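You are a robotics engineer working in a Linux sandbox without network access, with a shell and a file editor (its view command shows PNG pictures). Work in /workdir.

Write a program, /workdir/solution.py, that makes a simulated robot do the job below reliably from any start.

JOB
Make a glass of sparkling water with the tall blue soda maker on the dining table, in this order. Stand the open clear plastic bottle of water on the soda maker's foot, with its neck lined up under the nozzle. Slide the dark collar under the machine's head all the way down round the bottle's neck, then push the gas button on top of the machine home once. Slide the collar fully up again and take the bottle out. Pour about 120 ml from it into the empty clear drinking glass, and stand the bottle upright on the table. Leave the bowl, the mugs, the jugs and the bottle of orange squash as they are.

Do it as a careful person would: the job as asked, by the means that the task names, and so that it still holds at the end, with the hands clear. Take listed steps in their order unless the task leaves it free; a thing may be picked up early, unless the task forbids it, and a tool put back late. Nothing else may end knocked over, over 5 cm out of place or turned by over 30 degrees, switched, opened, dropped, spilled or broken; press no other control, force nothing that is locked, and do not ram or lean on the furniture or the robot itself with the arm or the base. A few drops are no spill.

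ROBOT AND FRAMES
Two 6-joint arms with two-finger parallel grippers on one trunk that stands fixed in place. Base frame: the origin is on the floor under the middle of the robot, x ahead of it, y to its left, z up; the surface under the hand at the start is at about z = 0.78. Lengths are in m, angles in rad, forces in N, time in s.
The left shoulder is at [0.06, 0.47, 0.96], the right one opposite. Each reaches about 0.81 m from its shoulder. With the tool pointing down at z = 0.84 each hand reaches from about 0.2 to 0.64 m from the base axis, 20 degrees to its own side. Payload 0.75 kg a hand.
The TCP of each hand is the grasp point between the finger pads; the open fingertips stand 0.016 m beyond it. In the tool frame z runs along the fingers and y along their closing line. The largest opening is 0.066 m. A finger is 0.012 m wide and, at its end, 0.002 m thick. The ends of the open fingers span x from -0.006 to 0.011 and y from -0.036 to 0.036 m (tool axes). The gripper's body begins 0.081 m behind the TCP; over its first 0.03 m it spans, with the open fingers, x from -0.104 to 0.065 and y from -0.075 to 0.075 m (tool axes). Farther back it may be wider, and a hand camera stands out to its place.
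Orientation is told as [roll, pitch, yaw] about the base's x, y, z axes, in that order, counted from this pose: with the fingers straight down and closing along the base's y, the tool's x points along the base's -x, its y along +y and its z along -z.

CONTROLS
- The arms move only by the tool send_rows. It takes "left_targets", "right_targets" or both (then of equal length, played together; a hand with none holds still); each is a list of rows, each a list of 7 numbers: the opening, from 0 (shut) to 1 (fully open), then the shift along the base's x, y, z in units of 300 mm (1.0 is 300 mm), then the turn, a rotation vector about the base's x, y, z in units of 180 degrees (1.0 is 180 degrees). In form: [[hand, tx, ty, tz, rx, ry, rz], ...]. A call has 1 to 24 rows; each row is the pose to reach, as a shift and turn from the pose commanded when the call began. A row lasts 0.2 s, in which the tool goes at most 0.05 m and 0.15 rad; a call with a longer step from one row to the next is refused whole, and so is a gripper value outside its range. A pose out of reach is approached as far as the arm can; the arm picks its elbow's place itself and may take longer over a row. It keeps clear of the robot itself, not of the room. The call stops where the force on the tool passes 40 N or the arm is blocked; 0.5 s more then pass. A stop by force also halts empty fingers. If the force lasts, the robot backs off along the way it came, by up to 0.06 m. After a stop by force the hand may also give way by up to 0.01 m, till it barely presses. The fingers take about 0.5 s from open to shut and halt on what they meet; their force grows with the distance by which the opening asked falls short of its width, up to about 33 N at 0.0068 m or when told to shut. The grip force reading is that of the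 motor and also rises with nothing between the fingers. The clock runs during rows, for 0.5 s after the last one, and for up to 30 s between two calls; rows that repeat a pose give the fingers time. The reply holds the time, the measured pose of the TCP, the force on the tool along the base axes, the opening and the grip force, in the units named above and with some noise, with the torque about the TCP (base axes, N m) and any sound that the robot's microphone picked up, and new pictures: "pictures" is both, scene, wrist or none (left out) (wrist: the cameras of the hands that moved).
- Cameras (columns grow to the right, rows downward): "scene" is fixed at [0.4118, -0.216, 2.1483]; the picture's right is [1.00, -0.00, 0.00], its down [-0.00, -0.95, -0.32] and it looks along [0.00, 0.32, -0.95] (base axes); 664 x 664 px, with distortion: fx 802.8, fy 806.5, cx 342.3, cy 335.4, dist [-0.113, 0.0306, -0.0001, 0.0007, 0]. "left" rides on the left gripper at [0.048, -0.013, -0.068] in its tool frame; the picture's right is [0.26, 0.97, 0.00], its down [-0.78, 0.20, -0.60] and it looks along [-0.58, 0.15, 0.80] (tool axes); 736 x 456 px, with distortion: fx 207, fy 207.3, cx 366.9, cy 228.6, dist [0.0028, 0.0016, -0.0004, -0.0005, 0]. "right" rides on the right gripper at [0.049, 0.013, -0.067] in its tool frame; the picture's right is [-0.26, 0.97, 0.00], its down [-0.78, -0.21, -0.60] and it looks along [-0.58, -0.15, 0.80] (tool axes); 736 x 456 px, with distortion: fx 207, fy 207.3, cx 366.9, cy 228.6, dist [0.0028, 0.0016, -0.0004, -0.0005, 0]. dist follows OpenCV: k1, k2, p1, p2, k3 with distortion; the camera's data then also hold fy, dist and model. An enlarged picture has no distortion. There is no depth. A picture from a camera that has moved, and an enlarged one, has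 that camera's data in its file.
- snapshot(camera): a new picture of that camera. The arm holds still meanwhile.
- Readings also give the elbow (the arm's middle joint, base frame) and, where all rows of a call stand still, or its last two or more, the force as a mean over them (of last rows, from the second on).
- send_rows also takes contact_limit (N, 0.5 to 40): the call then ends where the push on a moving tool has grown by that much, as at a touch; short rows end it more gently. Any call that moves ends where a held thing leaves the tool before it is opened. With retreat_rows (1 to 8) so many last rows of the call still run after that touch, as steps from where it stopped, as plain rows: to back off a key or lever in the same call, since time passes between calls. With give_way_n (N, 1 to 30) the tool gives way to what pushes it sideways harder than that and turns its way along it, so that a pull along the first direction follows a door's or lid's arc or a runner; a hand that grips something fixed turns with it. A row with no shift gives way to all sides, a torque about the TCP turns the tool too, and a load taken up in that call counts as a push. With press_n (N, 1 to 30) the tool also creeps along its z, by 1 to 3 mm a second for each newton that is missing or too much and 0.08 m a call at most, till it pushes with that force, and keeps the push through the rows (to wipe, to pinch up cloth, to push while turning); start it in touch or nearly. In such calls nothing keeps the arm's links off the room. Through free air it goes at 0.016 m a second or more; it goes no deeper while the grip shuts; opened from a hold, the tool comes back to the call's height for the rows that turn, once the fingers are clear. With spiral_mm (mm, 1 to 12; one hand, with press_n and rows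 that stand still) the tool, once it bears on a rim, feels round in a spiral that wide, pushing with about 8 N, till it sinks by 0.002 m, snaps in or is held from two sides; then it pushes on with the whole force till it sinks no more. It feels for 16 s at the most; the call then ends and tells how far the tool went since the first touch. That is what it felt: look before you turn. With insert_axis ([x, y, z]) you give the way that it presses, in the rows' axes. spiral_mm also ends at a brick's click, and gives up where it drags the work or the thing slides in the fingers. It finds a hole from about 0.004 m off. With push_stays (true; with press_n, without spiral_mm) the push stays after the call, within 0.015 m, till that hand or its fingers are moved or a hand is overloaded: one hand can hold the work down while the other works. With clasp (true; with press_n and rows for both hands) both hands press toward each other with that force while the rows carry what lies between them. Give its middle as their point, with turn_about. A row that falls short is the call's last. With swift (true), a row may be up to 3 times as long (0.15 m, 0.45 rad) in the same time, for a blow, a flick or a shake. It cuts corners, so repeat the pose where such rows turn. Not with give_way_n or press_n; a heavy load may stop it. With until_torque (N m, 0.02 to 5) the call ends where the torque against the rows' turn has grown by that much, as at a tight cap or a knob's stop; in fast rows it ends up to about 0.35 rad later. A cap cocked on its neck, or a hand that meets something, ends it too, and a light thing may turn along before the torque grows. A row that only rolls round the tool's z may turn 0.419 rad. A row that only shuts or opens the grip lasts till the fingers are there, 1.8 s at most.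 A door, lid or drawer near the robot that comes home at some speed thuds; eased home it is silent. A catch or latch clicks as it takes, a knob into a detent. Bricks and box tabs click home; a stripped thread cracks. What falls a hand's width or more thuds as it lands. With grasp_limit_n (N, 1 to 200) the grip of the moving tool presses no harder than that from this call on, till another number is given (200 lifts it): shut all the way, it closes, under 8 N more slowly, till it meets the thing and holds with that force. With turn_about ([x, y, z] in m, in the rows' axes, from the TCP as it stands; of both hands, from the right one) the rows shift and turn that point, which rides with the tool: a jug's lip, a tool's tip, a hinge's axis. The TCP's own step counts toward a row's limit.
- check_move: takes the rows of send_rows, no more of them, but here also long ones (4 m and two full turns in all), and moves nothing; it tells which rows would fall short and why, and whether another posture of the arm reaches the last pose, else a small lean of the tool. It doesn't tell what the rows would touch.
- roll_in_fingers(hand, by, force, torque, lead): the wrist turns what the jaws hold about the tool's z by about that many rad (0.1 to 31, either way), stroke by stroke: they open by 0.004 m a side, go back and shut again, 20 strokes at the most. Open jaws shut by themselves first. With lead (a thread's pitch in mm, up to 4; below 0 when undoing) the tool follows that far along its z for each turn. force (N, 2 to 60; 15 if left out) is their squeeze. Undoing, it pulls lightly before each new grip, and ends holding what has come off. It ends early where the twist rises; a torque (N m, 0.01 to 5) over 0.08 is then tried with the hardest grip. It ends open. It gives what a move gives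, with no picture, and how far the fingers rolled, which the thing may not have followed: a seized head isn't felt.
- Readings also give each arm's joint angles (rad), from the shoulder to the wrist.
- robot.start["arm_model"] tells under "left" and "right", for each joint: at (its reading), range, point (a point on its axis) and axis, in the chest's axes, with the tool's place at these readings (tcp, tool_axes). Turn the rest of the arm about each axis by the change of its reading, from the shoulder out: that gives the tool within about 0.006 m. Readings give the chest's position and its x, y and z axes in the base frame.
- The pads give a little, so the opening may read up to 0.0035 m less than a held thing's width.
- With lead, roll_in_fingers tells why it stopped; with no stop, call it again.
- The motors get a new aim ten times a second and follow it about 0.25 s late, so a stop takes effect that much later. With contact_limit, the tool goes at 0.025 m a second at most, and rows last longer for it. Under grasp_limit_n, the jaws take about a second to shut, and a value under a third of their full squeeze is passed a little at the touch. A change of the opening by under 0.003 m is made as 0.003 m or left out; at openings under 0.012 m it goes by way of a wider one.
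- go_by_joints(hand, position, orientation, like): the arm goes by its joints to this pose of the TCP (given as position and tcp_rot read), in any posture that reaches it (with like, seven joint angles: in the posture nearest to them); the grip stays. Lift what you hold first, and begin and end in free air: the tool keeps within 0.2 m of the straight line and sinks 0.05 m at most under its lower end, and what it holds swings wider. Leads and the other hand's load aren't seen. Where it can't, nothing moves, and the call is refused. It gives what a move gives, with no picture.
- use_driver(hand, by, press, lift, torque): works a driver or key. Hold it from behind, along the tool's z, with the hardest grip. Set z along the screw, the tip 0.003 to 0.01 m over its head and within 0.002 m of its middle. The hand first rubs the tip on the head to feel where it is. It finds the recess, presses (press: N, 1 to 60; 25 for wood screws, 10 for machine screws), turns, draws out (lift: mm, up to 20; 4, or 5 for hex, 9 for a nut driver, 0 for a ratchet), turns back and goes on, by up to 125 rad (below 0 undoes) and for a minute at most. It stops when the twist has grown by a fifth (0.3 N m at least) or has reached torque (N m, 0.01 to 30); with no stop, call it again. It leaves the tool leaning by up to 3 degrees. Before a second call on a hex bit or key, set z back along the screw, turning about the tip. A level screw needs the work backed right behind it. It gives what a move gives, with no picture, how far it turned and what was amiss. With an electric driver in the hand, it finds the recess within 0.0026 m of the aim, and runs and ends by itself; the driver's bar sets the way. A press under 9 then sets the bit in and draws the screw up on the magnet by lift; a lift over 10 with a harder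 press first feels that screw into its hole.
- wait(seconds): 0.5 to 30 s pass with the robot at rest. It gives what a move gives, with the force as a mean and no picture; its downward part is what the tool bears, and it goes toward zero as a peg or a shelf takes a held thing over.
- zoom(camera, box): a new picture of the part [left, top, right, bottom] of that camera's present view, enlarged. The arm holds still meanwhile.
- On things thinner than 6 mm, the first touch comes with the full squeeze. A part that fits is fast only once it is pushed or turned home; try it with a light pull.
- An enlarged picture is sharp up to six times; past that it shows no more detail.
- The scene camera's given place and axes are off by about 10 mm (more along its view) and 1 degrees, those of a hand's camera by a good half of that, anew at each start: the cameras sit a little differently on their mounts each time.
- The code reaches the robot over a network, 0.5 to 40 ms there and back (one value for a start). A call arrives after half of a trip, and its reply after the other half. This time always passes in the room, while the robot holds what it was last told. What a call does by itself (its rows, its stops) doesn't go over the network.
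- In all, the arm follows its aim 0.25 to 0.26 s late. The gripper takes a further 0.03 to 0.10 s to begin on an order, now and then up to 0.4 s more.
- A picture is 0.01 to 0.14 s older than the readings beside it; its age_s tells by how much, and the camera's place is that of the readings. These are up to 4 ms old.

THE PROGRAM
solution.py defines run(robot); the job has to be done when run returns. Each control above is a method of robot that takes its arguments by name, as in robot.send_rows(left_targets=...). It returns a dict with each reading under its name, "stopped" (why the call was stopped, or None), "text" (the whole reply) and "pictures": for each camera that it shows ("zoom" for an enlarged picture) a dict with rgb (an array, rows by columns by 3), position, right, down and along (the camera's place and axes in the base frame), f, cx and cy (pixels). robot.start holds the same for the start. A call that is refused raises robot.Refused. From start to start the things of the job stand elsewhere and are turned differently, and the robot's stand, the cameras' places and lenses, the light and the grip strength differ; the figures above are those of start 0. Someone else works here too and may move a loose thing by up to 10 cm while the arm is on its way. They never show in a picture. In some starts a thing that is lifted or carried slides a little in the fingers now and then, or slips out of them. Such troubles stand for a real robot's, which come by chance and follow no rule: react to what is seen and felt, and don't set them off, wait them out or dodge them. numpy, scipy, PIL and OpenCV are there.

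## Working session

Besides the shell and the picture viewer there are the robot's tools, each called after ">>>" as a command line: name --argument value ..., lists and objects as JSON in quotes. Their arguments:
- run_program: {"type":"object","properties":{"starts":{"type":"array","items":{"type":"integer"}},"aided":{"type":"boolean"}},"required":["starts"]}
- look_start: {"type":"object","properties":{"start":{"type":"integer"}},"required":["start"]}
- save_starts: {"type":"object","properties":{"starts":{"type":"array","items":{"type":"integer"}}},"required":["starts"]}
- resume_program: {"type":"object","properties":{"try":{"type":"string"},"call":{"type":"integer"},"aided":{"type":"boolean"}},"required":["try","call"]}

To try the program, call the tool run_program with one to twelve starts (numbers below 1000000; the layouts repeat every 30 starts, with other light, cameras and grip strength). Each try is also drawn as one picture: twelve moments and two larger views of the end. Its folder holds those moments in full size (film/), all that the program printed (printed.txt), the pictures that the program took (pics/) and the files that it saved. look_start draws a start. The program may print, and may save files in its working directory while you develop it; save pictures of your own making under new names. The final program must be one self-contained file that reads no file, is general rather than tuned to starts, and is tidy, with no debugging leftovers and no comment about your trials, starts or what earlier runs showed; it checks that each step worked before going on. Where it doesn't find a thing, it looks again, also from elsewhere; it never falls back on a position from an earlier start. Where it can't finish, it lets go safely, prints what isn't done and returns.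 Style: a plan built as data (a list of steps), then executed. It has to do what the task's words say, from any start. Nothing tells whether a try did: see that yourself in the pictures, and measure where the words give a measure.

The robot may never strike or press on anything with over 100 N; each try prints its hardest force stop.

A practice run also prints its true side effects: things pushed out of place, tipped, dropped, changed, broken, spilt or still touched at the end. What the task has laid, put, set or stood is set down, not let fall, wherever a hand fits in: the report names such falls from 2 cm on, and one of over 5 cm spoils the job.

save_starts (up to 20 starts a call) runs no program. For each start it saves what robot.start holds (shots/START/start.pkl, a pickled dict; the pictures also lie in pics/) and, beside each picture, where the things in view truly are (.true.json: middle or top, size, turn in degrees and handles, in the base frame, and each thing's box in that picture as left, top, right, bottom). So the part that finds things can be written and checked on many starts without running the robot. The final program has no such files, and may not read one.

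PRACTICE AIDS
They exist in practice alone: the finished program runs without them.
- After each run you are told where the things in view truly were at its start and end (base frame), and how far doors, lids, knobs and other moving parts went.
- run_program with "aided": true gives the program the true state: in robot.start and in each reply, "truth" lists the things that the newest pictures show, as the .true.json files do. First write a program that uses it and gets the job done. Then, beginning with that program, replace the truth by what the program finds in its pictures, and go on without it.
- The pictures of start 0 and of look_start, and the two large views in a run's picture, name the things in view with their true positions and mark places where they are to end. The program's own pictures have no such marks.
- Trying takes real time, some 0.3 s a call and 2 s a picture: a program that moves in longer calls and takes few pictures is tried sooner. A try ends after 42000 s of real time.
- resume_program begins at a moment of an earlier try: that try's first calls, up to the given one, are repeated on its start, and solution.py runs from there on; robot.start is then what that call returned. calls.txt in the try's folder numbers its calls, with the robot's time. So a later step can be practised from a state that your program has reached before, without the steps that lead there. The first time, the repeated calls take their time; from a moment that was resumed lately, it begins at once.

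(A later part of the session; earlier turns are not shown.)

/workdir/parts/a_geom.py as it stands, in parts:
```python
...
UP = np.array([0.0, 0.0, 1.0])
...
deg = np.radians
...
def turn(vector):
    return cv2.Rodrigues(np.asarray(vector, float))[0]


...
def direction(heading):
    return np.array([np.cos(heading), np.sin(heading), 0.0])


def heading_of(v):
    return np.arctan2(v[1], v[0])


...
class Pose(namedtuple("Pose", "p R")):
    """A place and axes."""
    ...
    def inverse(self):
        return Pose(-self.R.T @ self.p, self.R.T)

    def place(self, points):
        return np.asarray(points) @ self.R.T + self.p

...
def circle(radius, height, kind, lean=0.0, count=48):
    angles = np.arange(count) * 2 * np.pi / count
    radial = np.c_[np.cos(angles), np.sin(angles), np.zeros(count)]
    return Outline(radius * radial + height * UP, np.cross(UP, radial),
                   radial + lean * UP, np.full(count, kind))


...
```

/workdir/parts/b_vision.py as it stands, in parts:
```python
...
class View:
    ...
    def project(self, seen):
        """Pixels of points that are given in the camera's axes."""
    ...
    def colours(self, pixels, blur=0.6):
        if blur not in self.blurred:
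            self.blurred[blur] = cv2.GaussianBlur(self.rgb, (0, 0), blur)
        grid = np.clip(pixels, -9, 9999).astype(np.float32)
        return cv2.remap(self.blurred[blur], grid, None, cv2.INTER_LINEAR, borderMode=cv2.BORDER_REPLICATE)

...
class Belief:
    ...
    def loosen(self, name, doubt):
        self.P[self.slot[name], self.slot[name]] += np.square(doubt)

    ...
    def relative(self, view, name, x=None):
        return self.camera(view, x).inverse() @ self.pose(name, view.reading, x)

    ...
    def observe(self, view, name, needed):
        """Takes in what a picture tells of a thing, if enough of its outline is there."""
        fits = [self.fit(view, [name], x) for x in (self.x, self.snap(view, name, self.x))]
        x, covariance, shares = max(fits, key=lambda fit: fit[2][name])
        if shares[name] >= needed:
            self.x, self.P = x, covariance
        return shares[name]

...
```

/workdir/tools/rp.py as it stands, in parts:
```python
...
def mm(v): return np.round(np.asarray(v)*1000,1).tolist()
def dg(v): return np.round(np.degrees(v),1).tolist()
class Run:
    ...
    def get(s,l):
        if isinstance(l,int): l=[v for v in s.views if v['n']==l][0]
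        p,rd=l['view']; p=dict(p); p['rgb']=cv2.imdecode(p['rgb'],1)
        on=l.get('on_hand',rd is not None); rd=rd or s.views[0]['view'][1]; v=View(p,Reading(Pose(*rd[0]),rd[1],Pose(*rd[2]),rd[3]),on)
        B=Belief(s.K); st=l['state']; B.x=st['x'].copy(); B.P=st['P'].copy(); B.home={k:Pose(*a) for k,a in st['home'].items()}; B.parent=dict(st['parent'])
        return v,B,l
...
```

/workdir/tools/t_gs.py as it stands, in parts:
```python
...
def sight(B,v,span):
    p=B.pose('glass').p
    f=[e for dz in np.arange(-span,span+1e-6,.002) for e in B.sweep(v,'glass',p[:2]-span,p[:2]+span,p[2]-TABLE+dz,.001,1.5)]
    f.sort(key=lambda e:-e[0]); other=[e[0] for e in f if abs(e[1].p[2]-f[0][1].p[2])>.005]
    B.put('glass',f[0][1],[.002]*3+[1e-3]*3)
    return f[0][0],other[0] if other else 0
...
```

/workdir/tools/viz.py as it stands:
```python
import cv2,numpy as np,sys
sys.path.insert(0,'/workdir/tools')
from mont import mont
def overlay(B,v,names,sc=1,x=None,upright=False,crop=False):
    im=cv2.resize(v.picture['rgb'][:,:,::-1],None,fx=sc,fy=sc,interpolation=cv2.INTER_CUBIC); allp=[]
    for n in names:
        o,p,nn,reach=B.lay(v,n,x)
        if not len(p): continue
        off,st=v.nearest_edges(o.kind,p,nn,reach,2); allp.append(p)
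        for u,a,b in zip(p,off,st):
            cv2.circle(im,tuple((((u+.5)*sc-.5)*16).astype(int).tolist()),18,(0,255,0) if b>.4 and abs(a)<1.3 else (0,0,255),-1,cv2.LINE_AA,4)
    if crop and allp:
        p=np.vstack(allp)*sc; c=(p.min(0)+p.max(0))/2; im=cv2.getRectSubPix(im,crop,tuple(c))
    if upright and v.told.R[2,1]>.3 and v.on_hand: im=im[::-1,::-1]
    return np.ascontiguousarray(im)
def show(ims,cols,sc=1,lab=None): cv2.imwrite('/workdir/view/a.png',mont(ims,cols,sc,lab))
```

View /workdir/view/a.png

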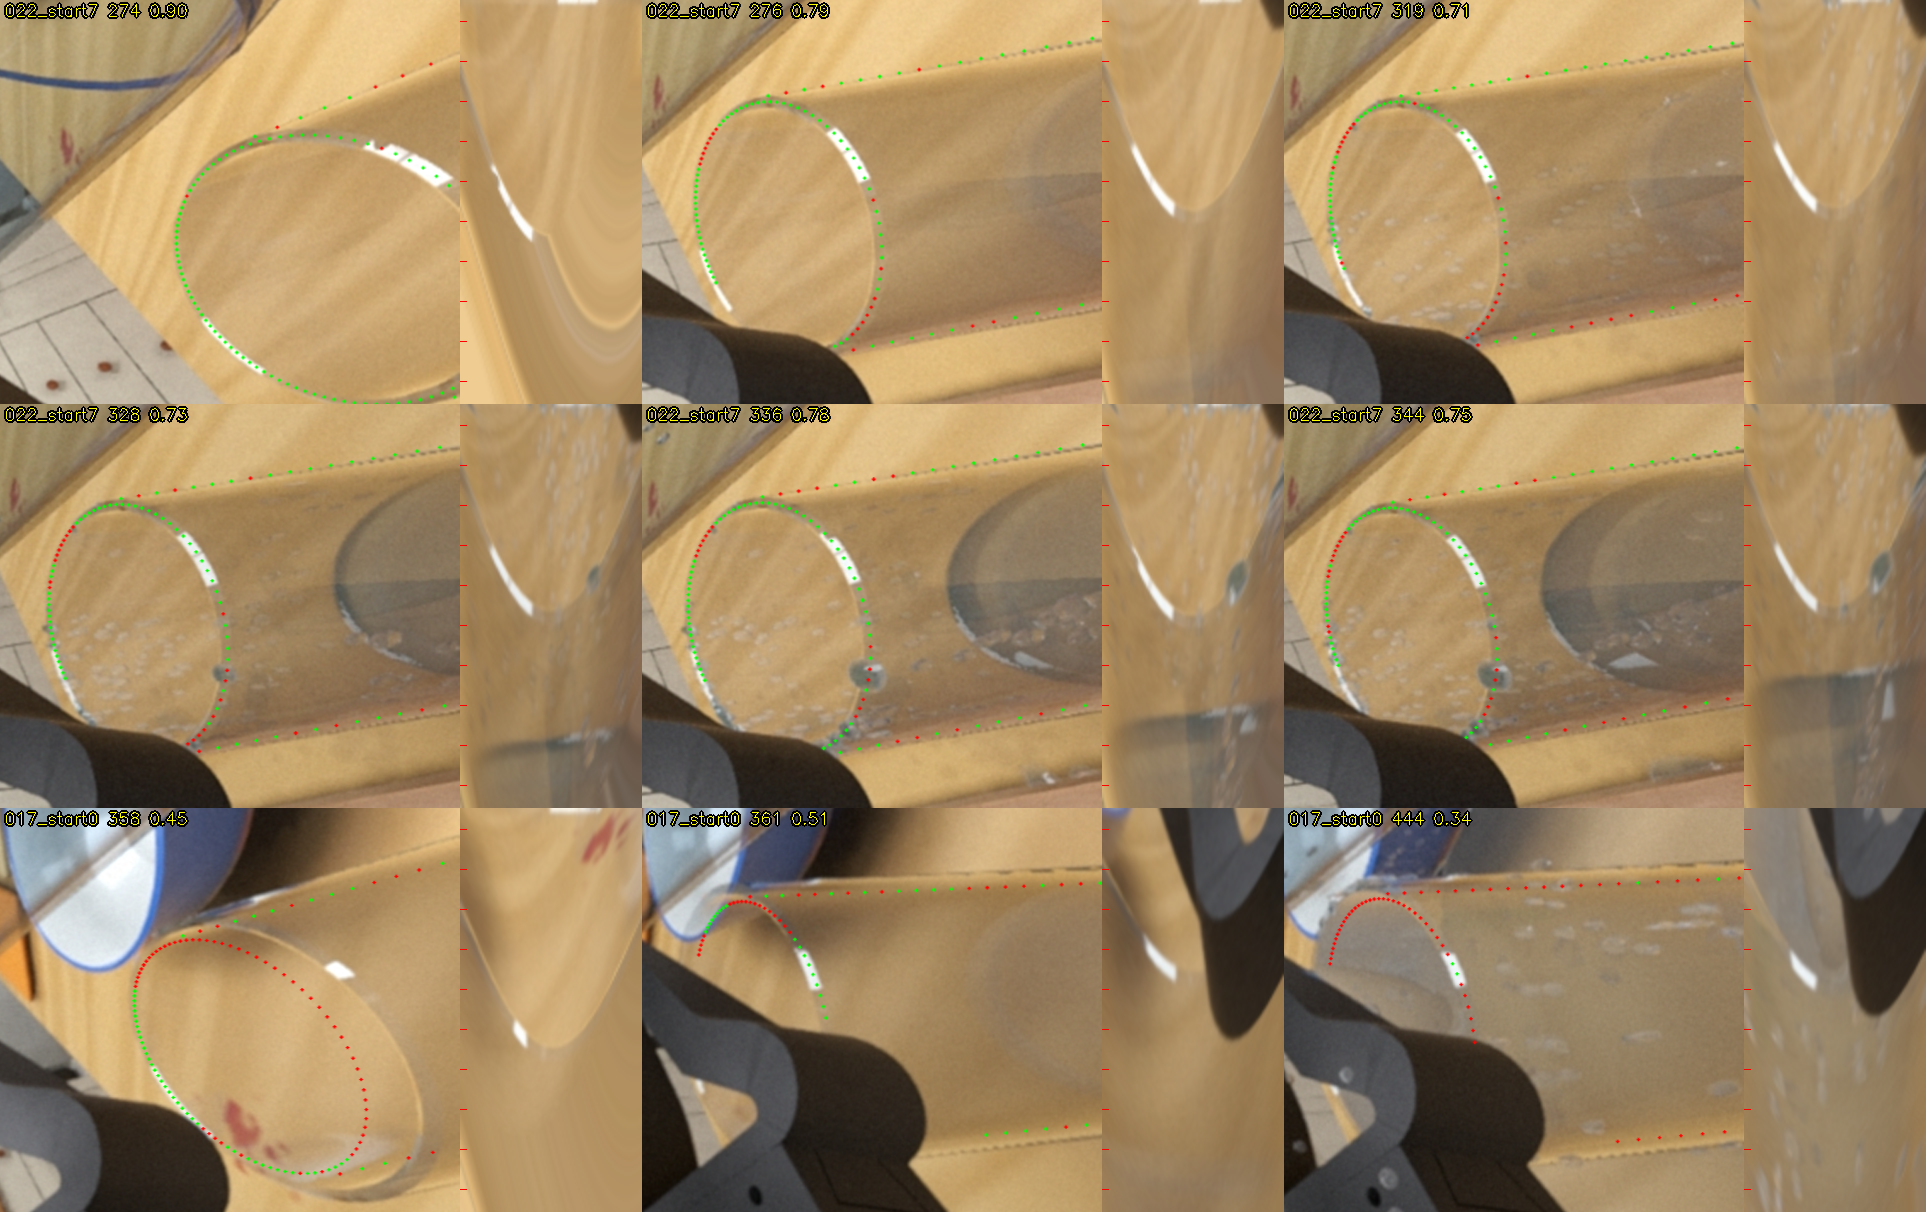

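```bash
cd /workdir; cat > tools/t_man.py <<'E'
import sys; sys.path.insert(0,'/workdir/tools')
from rp import *
from scipy.optimize import least_squares
R=Run('017_start0'); v,B,l=R.get(358); rel0=B.relative(v,'glass')
# picked in the earlier crop: (scale 1.7, crop centre as there)
import t_gs
B2=R.get(358)[1]; B2.loosen('joints',.004); t_gs.sight(B2,v,.018); B2.observe(v,'glass',.4); rel=B2.relative(v,'glass'); sc=1.7
c=v.project(rel.place([0,0,.06])); c[0]=np.clip(c[0],0,v.size[0]-230/sc)
pk=np.array([(133,1000),(140,955),(185,932),(240,925),(290,942),(342,970),(385,1020),(418,1080),(427,1135),(405,1185),(360,1197),(300,1185),(200,1122),(160,1070)])-[0,808]
px=(pk-[230,202])/sc+c
ring=circle(.0338,.095,'rim',count=720).points
def res(t):
    P=v.project((rel0@Pose(t[:3],turn(np.r_[t[3:],0]))).place(ring)); return np.r_[np.linalg.norm(P[None]-px[:,None],axis=2).min(1),t[3:]/.05]
for t0 in ([0,0,0,0,0],[-.01,-.01,0,0,0]):
    s=least_squares(res,t0,x_scale=.01); print(mm(s.x[:3]),dg(s.x[3:]),np.round(s.fun,1))
rel=rel0@Pose(s.x[:3],turn(np.r_[s.x[3:],0])); print('eye',mm(rel0.inverse().p),mm(rel.inverse().p))
rs=np.arange(.028,.0401,.001); h=heading_of(rel.inverse().p)
for a in range(0,360,30):
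    pts=rs[:,None]*direction(h+deg(a))+.095*UP; cc=v.colours(v.project(rel.place(pts))[None],1.)[0]
    print(a,'R',cc[:,0].astype(int),'R-B',(cc[:,0]-cc[:,2]).astype(int))
E
python3 tools/t_man.py
```

```text
[-9.9, -3.1, 2.9] [-1.0, -0.6] [ 1.1  2.4  3.5  0.3  0.7  3.1  0.3  1.6  1.5  1.9  0.4  1.3  0.8  1.1 -0.3 -0.2]
[-9.9, -3.1, 2.9] [-1.0, -0.6] [ 1.1  2.4  3.5  0.3  0.7  3.1  0.3  1.6  1.5  1.9  0.4  1.3  0.8  1.1 -0.3 -0.2]
eye [-82.8, -91.1, 167.5] [-71.0, -90.8, 163.8]
0 R [211 211 215 214 215 211 192 194 196 196 194 194 192] R-B [87 87 87 87 87 83 71 72 78 79 78 78 79]
30 R [187 185 180 174 172 185 156 143 146 148 151 153 155] R-B [81 82 81 79 79 78 59 52 62 68 70 72 74]
60 R [153 151 153 165 185 173 121  99  99  85  88  84  81] R-B [75 75 78 82 87 72 36  7  2 17 13  1 -6]
90 R [176 176 176 177 182 179 161 150 142 117  91  92 150] R-B [  88   87   88   90   90   81   62   48   28  -20  -84 -107  -73]
120 R [203 207 209 206 203 198 194 194 201 210 216 218 213] R-B [89 90 89 89 89 87 85 85 88 93 97 96 80]
150 R [197 198 200 203 205 205 203 201 200 202 206 211 214] R-B [89 88 87 86 85 82 80 79 81 85 89 93 96]
180 R [207 206 205 203 204 210 223 236 243 241 230 220 215] R-B [87 86 84 79 70 56 41 30 27 35 51 68 80]
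210 R [200 200 199 199 202 209 212 190 147 100  70  60  57] R-B [79 78 75 69 59 43 27 17 13 16 19 22 23]
240 R [182 186 186 187 192 197 196 198 207 216 218 218 218] R-B [74 73 75 74 72 71 75 82 88 91 93 93 93]
270 R [194 197 198 192 193 183 175 195 210 210 209 209 207] R-B [53 44 46 77 84 72 62 78 95 97 98 97 96]
300 R [196 190 186 193 202 152 160 191 209 216 220 220 220] R-B [45 49 82 93 85 51 62 81 94 93 89 89 91]
330 R [202 198 197 193 192 194 166 169 168 168 168 167 165] R-B [83 83 85 85 86 80 65 71 78 79 79 79 79]
```

```bash
cd /workdir; wc -l parts/*; cat parts/a_geom.py parts/b_vision.py
```

```text
  329 parts/a_geom.py
  263 parts/b_vision.py
  201 parts/c_arm.py
  100 parts/d_eyes.py
   91 parts/dev0.py
   12 parts/dev_after.py
   84 parts/dev_log.py
  322 parts/e_job.py
   94 parts/f_pour.py
  119 parts/test1.py
   39 parts/z_plan.py
 1654 total
"""Makes a glass of sparkling water with the soda maker, using the left arm.

Models of the fingers, the soda maker, the bottle and the glass are fitted to
edges in the pictures. One Kalman filter holds their places together with the
errors of the cameras and of the arm's readings. PLAN, at the end, lists the
steps. Lengths are in m, angles in rad, volumes in ml.
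"""
from collections import namedtuple

import cv2
import numpy as np
from scipy.spatial import ConvexHull
from scipy.spatial.transform import Rotation

UP = np.array([0.0, 0.0, 1.0])
TABLE = 0.78
FINGERS_DOWN = np.diag([-1.0, 1.0, -1.0])
deg = np.radians

# The soda maker: origin on the table under the nozzle, x towards its back.
Box = namedtuple("Box", "low high round")
FOOT = Box((-0.08, -0.065, 0.0), (0.1504, 0.065, 0.015), 0.0072)
COLUMN = Box((0.0643, -0.0532, 0.01), (0.1463, 0.0532, 0.40), 0.0264)
HEAD = Box((-0.0402, -0.0502, 0.353), (0.1457, 0.0502, 0.452), 0.0177)
TAB = Box((-0.064, -0.0175, 0.339), (-0.027, 0.0175, 0.344), 0.002)
TAB_GRIP = np.array([-0.062, 0.0, 0.3415])
COLLAR_RADIUS, COLLAR_FOOT, COLLAR_TRAVEL = 0.0295, 0.328, 0.095
NOZZLE_RADIUS, NOZZLE_TIP = 0.003, 0.2565
BUTTON, BUTTON_RADIUS = np.array([0.02, 0.0, 0.459]), 0.0177
DISPLAY_HALF_WIDTH, DISPLAY_LOW, DISPLAY_HIGH = 0.0253, 0.3975, 0.414

# Turned shapes, as (radius, height) from the base up. The bottle's origin is
# the point in its neck that the fingers close on.
NECK = 0.218
BOTTLE = ((0.0383, -NECK), (0.0383, 0.150 - NECK), (0.0185, 0.204 - NECK), (0.0181, 0.228 - NECK))
BOTTLE_RING = (0.0384, 0.150 - NECK)
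GLASS = ((0.0285, 0.0), (0.035, 0.095))
GLASS_INSIDE = ((0.0266, 0.004), (0.0328, 0.095))

# Edges of a finger in tool axes (y counted outwards from its pad), each with
# the side on which the air lies.
FINGER_EDGES = (
    ((0.0001, -0.0002, 0.0157), (-0.0178, 0.0046, -0.035), (0, -1, 0)),
    ((0.0001, -0.0002, 0.0157), (0.0075, -0.0001, 0.0159), (0, -1, 0)),
    ((0.00996, 0.0022, 0.015), (0.01545, 0.0137, -0.012), (1, 0, 0)),
)
FINGER_HULL = ConvexHull([(-0.001, -0.001, 0.017), (0.009, -0.001, 0.017), (0.011, 0.003, 0.016),
                          (0.022, 0.034, -0.035), (-0.036, 0.005, -0.085), (-0.036, 0.045, -0.085),
                          (0.026, 0.005, -0.085), (0.027, 0.045, -0.085)]).equations
FINGERTIP = np.array([0.0075, 0.0, 0.016])  # the corner that pushes the button
RAIL = Box((-0.03, -0.1, -0.1), (0.0, 0.1, -0.052), 0.0)
WRIST = Box((-0.06, -0.055, -0.3), (0.075, 0.055, -0.052), 0.0)


class Failed(Exception):
    """A step could not be done."""


# ---------------------------------------------------------------- geometry

def turn(vector):
    return cv2.Rodrigues(np.asarray(vector, float))[0]


def turn_between(a, b):
    """Rotation vector, in base axes, that takes orientation a to b."""
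    return Rotation.from_matrix(b @ a.T).as_rotvec()


def unit(v):
    return v / (np.linalg.norm(v, axis=-1, keepdims=True) + 1e-12)


def flat(v):
    """Length over the table."""
    return np.hypot(v[..., 0], v[..., 1])


def gap_to(box, points):
    """Distance over the table from points to a box."""
    return flat(points - np.clip(points, box.low, box.high))


def squared_up(axes):
    u, _, vt = np.linalg.svd(np.array(axes, float).T)
    return u @ vt


def direction(heading):
    return np.array([np.cos(heading), np.sin(heading), 0.0])


def heading_of(v):
    return np.arctan2(v[1], v[0])


def attitude(heading, pitch=0.0, roll=0.0):
    """Tool axes for fingers along a heading, pitched down from level.

    With no roll the camera is underneath and the fingers close sideways.
    """
    return (turn(heading * UP) @ turn([0, pitch - np.pi / 2, 0])
            @ FINGERS_DOWN @ turn(roll * UP))


class Pose(namedtuple("Pose", "p R")):
    """A place and axes."""

    def __matmul__(self, other):
        return Pose(self.p + self.R @ other.p, self.R @ other.R)

    def inverse(self):
        return Pose(-self.R.T @ self.p, self.R.T)

    def place(self, points):
        return np.asarray(points) @ self.R.T + self.p

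    def nudged(self, twist):
        return Pose(self.p + twist[:3], turn(twist[3:]) @ self.R)

    def shifted(self, shift):
        return Pose(self.p + shift, self.R)

    def twist_to(self, other):
        return np.r_[other.p - self.p, turn_between(self.R, other.R)]


def standing(x, y, height=0.0):
    return Pose(np.array([x, y, TABLE + height]), np.eye(3))


def tool_reading(reply):
    axes = Rotation.from_euler("xyz", reply["left_tcp_rot"]).as_matrix()
    return Pose(np.array(reply["left_position"], float), axes @ FINGERS_DOWN)


# Ways to reach a pose: the joints that move, and the weight of each part of the miss.
Mode = namedtuple("Mode", "joints weights")
FREELY = Mode((1, 1, 1, 1, 1, 1), (1, 1, 1, 0.3, 0.3, 0.3))
IN_PLANE = Mode((1, 1, 1, 0, 1, 1), (1, 1, 1, 0.3, 0.3, 0))  # no forearm roll, any heading
BY_FOREARM = Mode((1, 0, 1, 0, 1, 0), (1, 1, 1, 0, 0, 0))    # the shoulder rests, any pitch


class Linkage:
    """Kinematics of the left arm, over its six moving joints."""

    def __init__(self, start):
        model = start["arm_model"]["left"]
        chest = Pose(np.array(start["chest position"]), squared_up(start["chest axes"]))
        self.moving = np.flatnonzero(np.ptp(model["range"], axis=1) > 0)
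        self.rest = np.array(model["at"])[self.moving]
        self.limits = np.array(model["range"])[self.moving]
        self.points = chest.place(model["point"])[self.moving]
        self.axes = unit(np.array(model["axis"])[self.moving]) @ chest.R.T
        self.tool = chest @ Pose(np.array(model["tcp"]), squared_up(model["tool_axes"]))
        self.shoulder = self.points[1]

    def joints(self, reply):
        return np.array(reply["left_joint angles"])[self.moving]

    def forward(self, q):
        """The tool's pose and its Jacobian."""
        link, points, axes = Pose(np.zeros(3), np.eye(3)), [], []
        for point, axis, angle in zip(self.points, self.axes, q - self.rest):
            points.append(link.place(point))
            axes.append(link.R @ axis)
            swing = turn(axis * angle)
            link = link @ Pose(point - swing @ point, swing)
        tool = link @ self.tool
        return tool, np.vstack([np.cross(axes, tool.p - points).T, np.transpose(axes)])

    def solve(self, goal, q, mode=FREELY):
        """Joint angles near q for a pose, and how far they miss it."""
        weights = np.array(mode.weights)
        for _ in range(80):
            tool, jacobian = self.forward(q)
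            if mode is IN_PLANE:
                veer = heading_of(tool.R[:, 2]) - heading_of(goal.R[:, 2])
                goal = Pose(goal.p, turn(veer * UP) @ goal.R)
            miss, jacobian = tool.twist_to(goal) * weights, jacobian * np.outer(weights, mode.joints)
            if np.linalg.norm(miss) < 1e-4:
                break
            step = jacobian.T @ np.linalg.solve(jacobian @ jacobian.T + 2e-4 * np.eye(6), miss)
            q = np.clip(q + step / max(1.0, np.abs(step).max() / 0.3), *self.limits.T)
        return q, np.linalg.norm(miss)

    def heading_to(self, point):
        return heading_of(point - self.shoulder)


# ---------------------------------------------------------------- outlines

class Outline(namedtuple("Outline", "points along outward kind")):
    """Points on the edges that a thing shows, and what kind of edge each is."""

    def only(self, keep):
        return Outline(*(part[keep] for part in self))


def joined(outlines):
    return Outline(*map(np.concatenate, zip(*outlines)))


def line(a, b, outward, kind, spacing):
    a, b = np.asarray(a, float), np.asarray(b, float)
    n = max(2, int(np.linalg.norm(b - a) / spacing))
    points = a + np.outer((np.arange(n) + 0.5) / n, b - a)
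    return Outline(points, np.tile(unit(b - a), (n, 1)),
                   np.tile(np.asarray(outward, float), (n, 1)), np.full(n, kind))


def circle(radius, height, kind, lean=0.0, count=48):
    angles = np.arange(count) * 2 * np.pi / count
    radial = np.c_[np.cos(angles), np.sin(angles), np.zeros(count)]
    return Outline(radius * radial + height * UP, np.cross(UP, radial),
                   radial + lean * UP, np.full(count, kind))


def box_outline(box, eye, kind, spacing):
    low, high = np.add(box.low, box.round), np.subtract(box.high, box.round)
    edges = []
    for a, b, c in ((0, 1, 2), (1, 2, 0), (2, 0, 1)):
        for side_b, side_c in ((-1, -1), (-1, 1), (1, -1), (1, 1)):
            start = low.copy()
            start[b], start[c] = (high if side_b > 0 else low)[b], (high if side_c > 0 else low)[c]
            end = start.copy()
            end[a] = high[a]
            sight = (eye - start)[[b, c]]
            spread = np.arccos(min(1.0, box.round / np.linalg.norm(sight)))
            for angle in heading_of(sight) + spread * np.array([-1, 1]):
                normal = np.zeros(3)
                normal[b], normal[c] = np.cos(angle), np.sin(angle)
                if normal[b] * side_b >= 0 and normal[c] * side_c >= 0:
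                    bulge = box.round * normal
                    edges.append(line(start + bulge, end + bulge, normal, kind, spacing))
    return joined(edges)


def flank_outline(profile, eye, kind, spacing):
    """The straight side edges of a turned shape."""
    edges = [circle(0, 0, kind).only(slice(0))]
    for (r0, z0), (r1, z1) in zip(profile, profile[1:]):
        reach = (r0 + (r1 - r0) / (z1 - z0) * (eye[2] - z0)) / np.hypot(eye[0], eye[1])
        if abs(reach) < 1:
            for side in (-1, 1):
                radial = direction(heading_of(eye) + side * np.arccos(reach))
                edges.append(line(r0 * radial + z0 * UP, r1 * radial + z1 * UP, radial, kind, spacing))
    return joined(edges)


def turned_outline(profile, eye, kind, spacing):
    """Side edges, and the arcs where a face seen meets a face turned away."""
    edges = [flank_outline(profile, eye, kind, spacing)]
    corners = np.array([(0, profile[0][1]), *profile, (0, profile[-1][1])])
    runs = unit(np.diff(corners, axis=0))
    for (radius, height), below, above in zip(profile, runs, runs[1:]):
        if below[0] * above[1] - below[1] * above[0] > 0:
            lean = -(below[0] + above[0]) / (below[1] + above[1])
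            arc = circle(radius, height, kind, lean, int(2 * np.pi * radius / spacing))
            sight = eye - arc.points
            out, up = (sight[:, :2] * arc.outward[:, :2]).sum(1), sight[:, 2]
            edges.append(arc.only((out * below[1] - up * below[0]) * (out * above[1] - up * above[0]) < 0))
    return joined(edges)


def crosses(planes, points, eye, reach=1.0):
    """Whether the sight lines meet a convex body, up to reach times the points' distance."""
    start, rate = planes[:, :3] @ eye + planes[:, 3], (points - eye) @ planes[:, :3].T + 1e-12
    enter = np.where(rate < 0, -start / rate, 0).max(1)
    leave = np.where(rate > 0, -start / rate, reach).min(1)
    return np.maximum(enter, 0) < np.minimum(leave, reach)


def box_planes(box):
    margin = 0.25 * box.round
    return np.r_[np.c_[-np.eye(3), np.add(box.low, margin)], np.c_[np.eye(3), np.subtract(margin, box.high)]]


def behind_fingers(points, eye, opening):
    """Whether the gripper hides these points; all is given in tool axes."""
    pad = np.array([0, opening / 2, 0])
    hidden = [crosses(FINGER_HULL, points * mirror - pad, eye * mirror - pad) for mirror in ((1, 1, 1), (1, -1, 1))]
    return np.any(hidden, axis=0) | crosses(box_planes(RAIL), points, eye)


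def machine_outline(eye):
    body, edges = (FOOT, COLUMN, HEAD), []
    for box in body:
        edge = box_outline(box, eye, "blue", 0.006)
        covered = [crosses(box_planes(other), edge.points, eye, 9.0) for other in body if other is not box]
        edges.append(edge.only(~np.any(covered, axis=0)))
    if eye[2] > BUTTON[2] + 0.05:
        rim = circle(BUTTON_RADIUS, 0.0, "pale", count=24)
        rim = rim._replace(points=rim.points + BUTTON)
        edges.append(rim.only(rim.outward @ (eye - BUTTON) < 0))
    if (HEAD.low[0] - eye[0]) > 0.3 * np.linalg.norm(eye - (HEAD.low[0], 0, DISPLAY_LOW)):
        x, y = HEAD.low[0], DISPLAY_HALF_WIDTH
        for side, z in ((-1, DISPLAY_LOW), (1, DISPLAY_HIGH)):
            edges.append(line((x, -y, z), (x, y, z), side * UP, "pale", 0.005))
            edges.append(line((x, side * y, DISPLAY_LOW), (x, side * y, DISPLAY_HIGH), (0, side, 0), "pale", 0.005))
    return joined(edges)


def collar_outline(eye):
    nozzle = ((NOZZLE_RADIUS, NOZZLE_TIP), (NOZZLE_RADIUS, COLLAR_FOOT - 0.02))
    tab = box_outline(TAB, eye, "dark", 0.002)
    return joined([tab.only(tab.points[:, 0] < -COLLAR_RADIUS - 0.003),
                   flank_outline(nozzle, eye, "any", 0.005)])


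def bottle_outline(eye):
    """From the side, glancing light makes the bottle's wall seem thinner than from above."""
    swell = (0.0011 * (eye[2] > 0.5), 0)
    return joined([turned_outline(np.add(BOTTLE, swell), eye, "clear", 0.004),
                   circle(*np.add(BOTTLE_RING, swell), "ring")])


def glass_outline(eye):
    rim = circle(GLASS[-1][0] - 0.0012, GLASS[-1][1], "rim", count=96)
    return joined([flank_outline(GLASS, eye, "faint", 0.004), rim])


def fingers_outline(opening):
    edges = []
    for side in (-1, 1):
        mirror, pad = np.array([1, side, 1]), np.array([0, side * opening / 2, 0])
        edges += [line(mirror * a + pad, mirror * b + pad, mirror * air, "dark", 0.002)
                  for a, b, air in FINGER_EDGES]
    return joined(edges)


OUTLINES = {"machine": machine_outline, "collar": collar_outline,
            "bottle": bottle_outline, "glass": glass_outline}


# ---------------------------------------------------------------- pictures

def blueness(rgb):
    return np.clip((rgb[..., 2] - rgb[..., 0]) / (rgb[..., 2] + rgb[..., 0] + 20), -0.1, 0.2)


def edge_strength(kind, inner, middle, outer):
    """How much three colours across a place look like an edge; 1 is plain."""
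    if kind in ("blue", "pale", "any"):
        contrast = np.linalg.norm(inner - outer, axis=-1) / 25
        bluer = (blueness(inner) - blueness(outer)) / 0.05
        return contrast * np.clip({"blue": bluer, "pale": -bluer, "any": 1}[kind], -1, 1)
    if kind == "dark":
        inner, outer = inner.mean(-1), outer.mean(-1)
        return (outer - inner) / 25 * np.clip((170 - inner) / 30, 0, 1) * np.clip((outer - 30) / 30, 0, 1)
    if kind == "rim":
        inner, middle, outer = (rgb[..., 0] - rgb[..., 2] for rgb in (inner, middle, outer))
        return (np.minimum(inner, outer) - middle) / 6
    if kind == "ring":
        inner, outer = middle, np.minimum(inner, outer)
    darker = 2 * (outer - inner) / (outer + inner + 30)
    return darker[..., 0] / {"clear": 0.10, "faint": 0.04, "ring": 0.12}[kind]


class View:
    """A picture from the hand's camera or the scene camera, with the arm's readings."""

    def __init__(self, picture, reading, on_hand):
        self.picture, self.reading, self.on_hand = picture, reading, on_hand
        self.told = Pose(np.array(picture["position"], float),
                         squared_up([picture["right"], picture["down"], picture["along"]]))
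        self.rgb = np.asarray(picture["rgb"], np.float32)
        self.size = np.array(self.rgb.shape[1::-1])
        self.blurred = {}

    def project(self, seen):
        """Pixels of points that are given in the camera's axes."""
        pic = self.picture
        depth = np.maximum(seen[..., 2], 1e-3)
        x, y = seen[..., 0] / depth, seen[..., 1] / depth
        if "dist" in pic:
            k1, k2, p1, p2, k3 = pic["dist"]
            r2 = np.minimum(x * x + y * y, 1.5 * ((self.size / 2 / pic["f"]) ** 2).sum())
            bulge = 1 + r2 * (k1 + r2 * (k2 + r2 * k3))
            x, y = (x * bulge + 2 * p1 * x * y + p2 * (r2 + 2 * x * x),
                    y * bulge + 2 * p2 * x * y + p1 * (r2 + 2 * y * y))
        return np.stack([pic["cx"] + pic["f"] * x, pic["cy"] + pic.get("fy", pic["f"]) * y], -1)

    def shows(self, pixels):
        return np.all((pixels > 2) & (pixels < self.size - 3), axis=-1)

    def colours(self, pixels, blur=0.6):
        if blur not in self.blurred:
            self.blurred[blur] = cv2.GaussianBlur(self.rgb, (0, 0), blur)
        grid = np.clip(pixels, -9, 9999).astype(np.float32)
        return cv2.remap(self.blurred[blur], grid, None, cv2.INTER_LINEAR, borderMode=cv2.BORDER_REPLICATE)

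    def lay(self, outline, relative):
        """The part of an outline in view, its pixels, outward normals and line widths."""
        seen = relative.place(outline.points)
        keep = (seen[:, 2] > 0.015) & self.shows(self.project(seen))
        keep &= (outline.kind != "ring") | (seen[:, 2] < 0.0015 * self.picture["f"])
        outline, seen = outline.only(keep), seen[keep]
        pixels = self.project(seen)
        run = self.project(seen + 1e-4 * outline.along @ relative.R.T) - pixels
        away = self.project(seen + 1e-4 * outline.outward @ relative.R.T) - pixels
        normals = unit(run[:, ::-1] * (1, -1))
        normals *= np.where((normals * away).sum(1) < 0, -1, 1)[:, None]
        thin = np.isin(outline.kind, ("ring", "rim"))
        reach = np.where(thin, 1.5 + 0.0012 * self.picture["f"] / seen[:, 2], 1.0)
        return outline, pixels, normals, reach

    def strengths(self, kinds, pixels, normals, reach, blur=0.6):
        """Edge strengths for each outline point (rows) at its trial pixels (columns)."""
        tap = (normals * np.maximum(reach, 1.5 * blur)[:, None])[:, None]
        found = np.zeros(pixels.shape[:2])
        for kind in np.unique(kinds):
            rows = kinds == kind
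            found[rows] = edge_strength(kind, *(self.colours(pixels[rows] + side * tap[rows], blur)
                                                for side in (-1, 0, 1)))
        return found * self.shows(pixels)

    def support(self, kinds, pixels, normals, reach, blur):
        """How well an outline is borne out at each trial place. Glass makes no strong edges."""
        found = self.strengths(kinds, pixels, normals, reach, blur)
        opaque = np.isin(kinds, ("faint", "rim"))[:, None] & (np.abs(found) > 7)
        return np.where(opaque, -0.5, np.clip(found, -0.5, 1)).mean(0)

    def nearest_edges(self, kinds, pixels, normals, reach, window):
        """Distance of each point's edge along its normal, and its strength."""
        steps = np.arange(-window - 0.5, window + 0.6, 0.5)
        found = self.strengths(kinds, pixels[:, None] + normals[:, None] * steps[:, None], normals, reach)
        before, peak, after = found[:, :-2], found[:, 1:-1], found[:, 2:]
        steps = steps[1:-1]
        merit = np.clip(peak, 0, 1.5) * ((peak >= before) & (peak > after))
        best = np.arange(len(found)), (merit * np.exp(-0.7 * (steps / window) ** 2)).argmax(1)
        bend = np.minimum(before[best] - 2 * peak[best] + after[best], -1e-6)
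        offset = steps[best[1]] + np.clip(0.25 * (before[best] - after[best]) / bend, -0.25, 0.25)
        return offset, np.minimum(merit[best], 1)


Reading = namedtuple("Reading", "tool joints rest opening")


# ---------------------------------------------------------------- the filter

class Belief:
    """Where everything is, as six corrections to each of a few frames."""

    FRAMES = ("scene", "mount", "joints", "machine", "collar", "bottle", "glass")

    def __init__(self, links):
        self.links = links
        self.slot = {name: np.arange(6) + 6 * i for i, name in enumerate(self.FRAMES)}
        self.x = np.zeros(6 * len(self.FRAMES))
        self.P = np.eye(len(self.x))
        self.home, self.parent = {}, {}
        origin = Pose(np.zeros(3), np.eye(3))
        self.put("scene", origin, [0.012] * 3 + [0.015] * 3)
        self.put("mount", origin, [0.005] * 3 + [0.006] * 3)
        self.put("joints", origin, [0.03] * 6)
        self.put("collar", origin, [1e-4] * 6, "machine")

    def put(self, name, pose, doubt, parent=None):
        """Starts a frame afresh; its parent is the room, the hand or the machine."""
        slot = self.slot[name]
        self.home[name], self.parent[name] = pose, parent
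        self.x[slot] = self.P[slot] = self.P[:, slot] = 0
        self.P[slot, slot] = np.square(doubt)

    def stand(self, name, pose, doubt):
        self.put(name, pose, [doubt, doubt, 3e-4, 1e-3, 1e-3, 0.1 if name == "machine" else 1e-3])

    def loosen(self, name, doubt):
        self.P[self.slot[name], self.slot[name]] += np.square(doubt)

    def saved(self):
        return self.x.copy(), self.P.copy(), dict(self.home), dict(self.parent)

    def restore(self, saved):
        self.x, self.P, self.home, self.parent = (part.copy() for part in saved)

    def local(self, name, x=None):
        return self.home[name].nudged((self.x if x is None else x)[self.slot[name]])

    def pose(self, name, reading=None, x=None):
        x = self.x if x is None else x
        if name in ("hand", "fingers"):
            return self.links.forward(reading.joints + x[self.slot["joints"]])[0] @ reading.rest
        local = self.local(name, x)
        return self.pose(self.parent[name], reading, x) @ local if self.parent[name] else local

    def camera(self, view, x=None):
        x = self.x if x is None else x
        if not view.on_hand:
            return view.told.nudged(x[self.slot["scene"]])
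        mount = (view.reading.tool.inverse() @ view.told).nudged(x[self.slot["mount"]])
        return self.pose("hand", view.reading, x) @ mount

    def relative(self, view, name, x=None):
        return self.camera(view, x).inverse() @ self.pose(name, view.reading, x)

    def lay(self, view, name, x=None):
        relative = self.relative(view, name, x)
        if name == "fingers":
            return view.lay(fingers_outline(view.reading.opening), relative)
        return view.lay(self.unhidden(view, OUTLINES[name](relative.inverse().p), relative), relative)

    def unhidden(self, view, outline, relative):
        """The part of an outline that neither the hand nor the machine's head covers."""
        seen, camera = relative.place(outline.points), self.camera(view)
        lens = self.pose("hand", view.reading).inverse() @ camera
        hidden = behind_fingers(lens.place(seen), lens.p, view.reading.opening)
        if not view.on_hand:
            hidden |= crosses(box_planes(WRIST), lens.place(seen), lens.p)
            if "machine" in self.home:
                lens = self.pose("machine").inverse() @ camera
                hidden |= crosses(box_planes(HEAD), lens.place(seen), lens.p) & (outline.kind != "blue") & (outline.kind != "pale")
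        return outline.only(~hidden)

    def slopes(self, view, name, points, x):
        """How the pixels of a thing's points move with each state."""
        frames = {"joints", "mount" if view.on_hand else "scene", name, self.parent.get(name)}
        pixels = view.project(self.relative(view, name, x).place(points))
        slopes = np.zeros((len(points), 2, len(x)))
        for i in np.concatenate([self.slot[frame] for frame in frames & set(self.FRAMES)]):
            moved = x.copy()
            moved[i] += 1e-6
            slopes[..., i] = (view.project(self.relative(view, name, moved).place(points)) - pixels) / 1e-6
        return slopes

    def snap(self, view, name, x):
        """Tries the likeliest ways in which a thing may be off in the picture."""
        outline, pixels, normals, reach = self.lay(view, name, x)
        if len(pixels) < 12:
            return x
        root = np.linalg.cholesky(self.P)
        slopes = self.slopes(view, name, outline.points, x) @ root
        _, sizes, modes = np.linalg.svd(slopes.reshape(-1, len(x)), full_matrices=False)
        sizes, modes, step = sizes[:4] / np.sqrt(len(pixels)), modes[:4], 1.5
        while np.prod(2 * (3 * sizes / step).astype(int) + 1) > 15000:
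            step *= 1.1
        counts = (3 * sizes / step).astype(int)
        trials = np.stack(np.meshgrid(*(np.arange(-n, n + 1) * step / size
                                        for n, size in zip(counts, sizes))), -1).reshape(-1, 4)
        few = slice(None, None, 1 + len(pixels) // 120)
        moved = pixels[few, None] + np.swapaxes(slopes[few] @ modes.T @ trials.T, 1, 2)
        support = view.support(outline.kind[few], moved, normals[few], reach[few], round(0.6 * step))
        return x + root @ modes.T @ trials[(support - 0.004 * (trials ** 2).sum(1)).argmax()]

    def fit(self, view, names, x=None, windows=(7, 5, 3, 2, 2)):
        """Fits outlines to edges: the new states, their covariance, the share of each that fits."""
        x = self.x if x is None else x
        prior, shares = np.linalg.inv(self.P), {}
        for window in windows:
            rows, offsets, trust = [], [], []
            for name in names:
                outline, pixels, normals, reach = self.lay(view, name, x)
                offset, strength = view.nearest_edges(outline.kind, pixels, normals, reach, window)
                shares[name] = ((strength > 0.4) & (np.abs(offset) < 1.3)).sum() / max(len(pixels), 20)
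                rows.append(np.einsum("nij,ni->nj", self.slopes(view, name, outline.points, x), normals))
                offsets.append(offset)
                trust.append(strength * (strength > 0.25))
            rows, offsets, trust = map(np.concatenate, (rows, offsets, trust))
            step = np.zeros(len(x))
            for scale in window * np.array([1.0, 0.5, 0.3, 0.3]):
                weights = trust / (1 + ((offsets - rows @ step) / scale) ** 2) / 1.5 ** 2
                information = prior + rows.T @ (rows * weights[:, None])
                step = np.linalg.solve(information, rows.T @ (weights * offsets) + prior @ (self.x - x))
            x = x + step
        covariance = np.linalg.inv(information)
        return x, (covariance + covariance.T) / 2, shares

    def observe(self, view, name, needed):
        """Takes in what a picture tells of a thing, if enough of its outline is there."""
        fits = [self.fit(view, [name], x) for x in (self.x, self.snap(view, name, self.x))]
        x, covariance, shares = max(fits, key=lambda fit: fit[2][name])
        if shares[name] >= needed:
            self.x, self.P = x, covariance
        return shares[name]

    def sweep(self, view, name, low, high, height=0.0, step=0.002, blur=0.6):
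        """Tries a thing all over a part of the table: (support, pose), best first."""
        camera, found = self.camera(view).inverse(), []
        tiles = np.ceil(np.subtract(high, low) / 0.06).astype(int)
        size = np.subtract(high, low) / tiles
        shifts = np.stack(np.meshgrid(*(np.arange(-s / 2, s / 2, step) for s in size), [0.0]), -1).reshape(-1, 3)
        for tile in np.ndindex(*tiles):
            pose = standing(*(low + (np.array(tile) + 0.5) * size), height)
            relative = camera @ pose
            whole = OUTLINES[name](relative.inverse().p).only(slice(None, None, 2))
            outline, _, normals, reach = view.lay(self.unhidden(view, whole, relative), relative)
            if len(reach) >= 0.3 * len(whole.kind):
                pixels = view.project(relative.place(outline.points)[:, None] + shifts @ camera.R.T)
                support = view.support(outline.kind, pixels, normals, reach, blur)
                found.append((support.max(), pose.shifted(shifts[support.argmax()])))
        return sorted(found, key=lambda entry: -entry[0])
```

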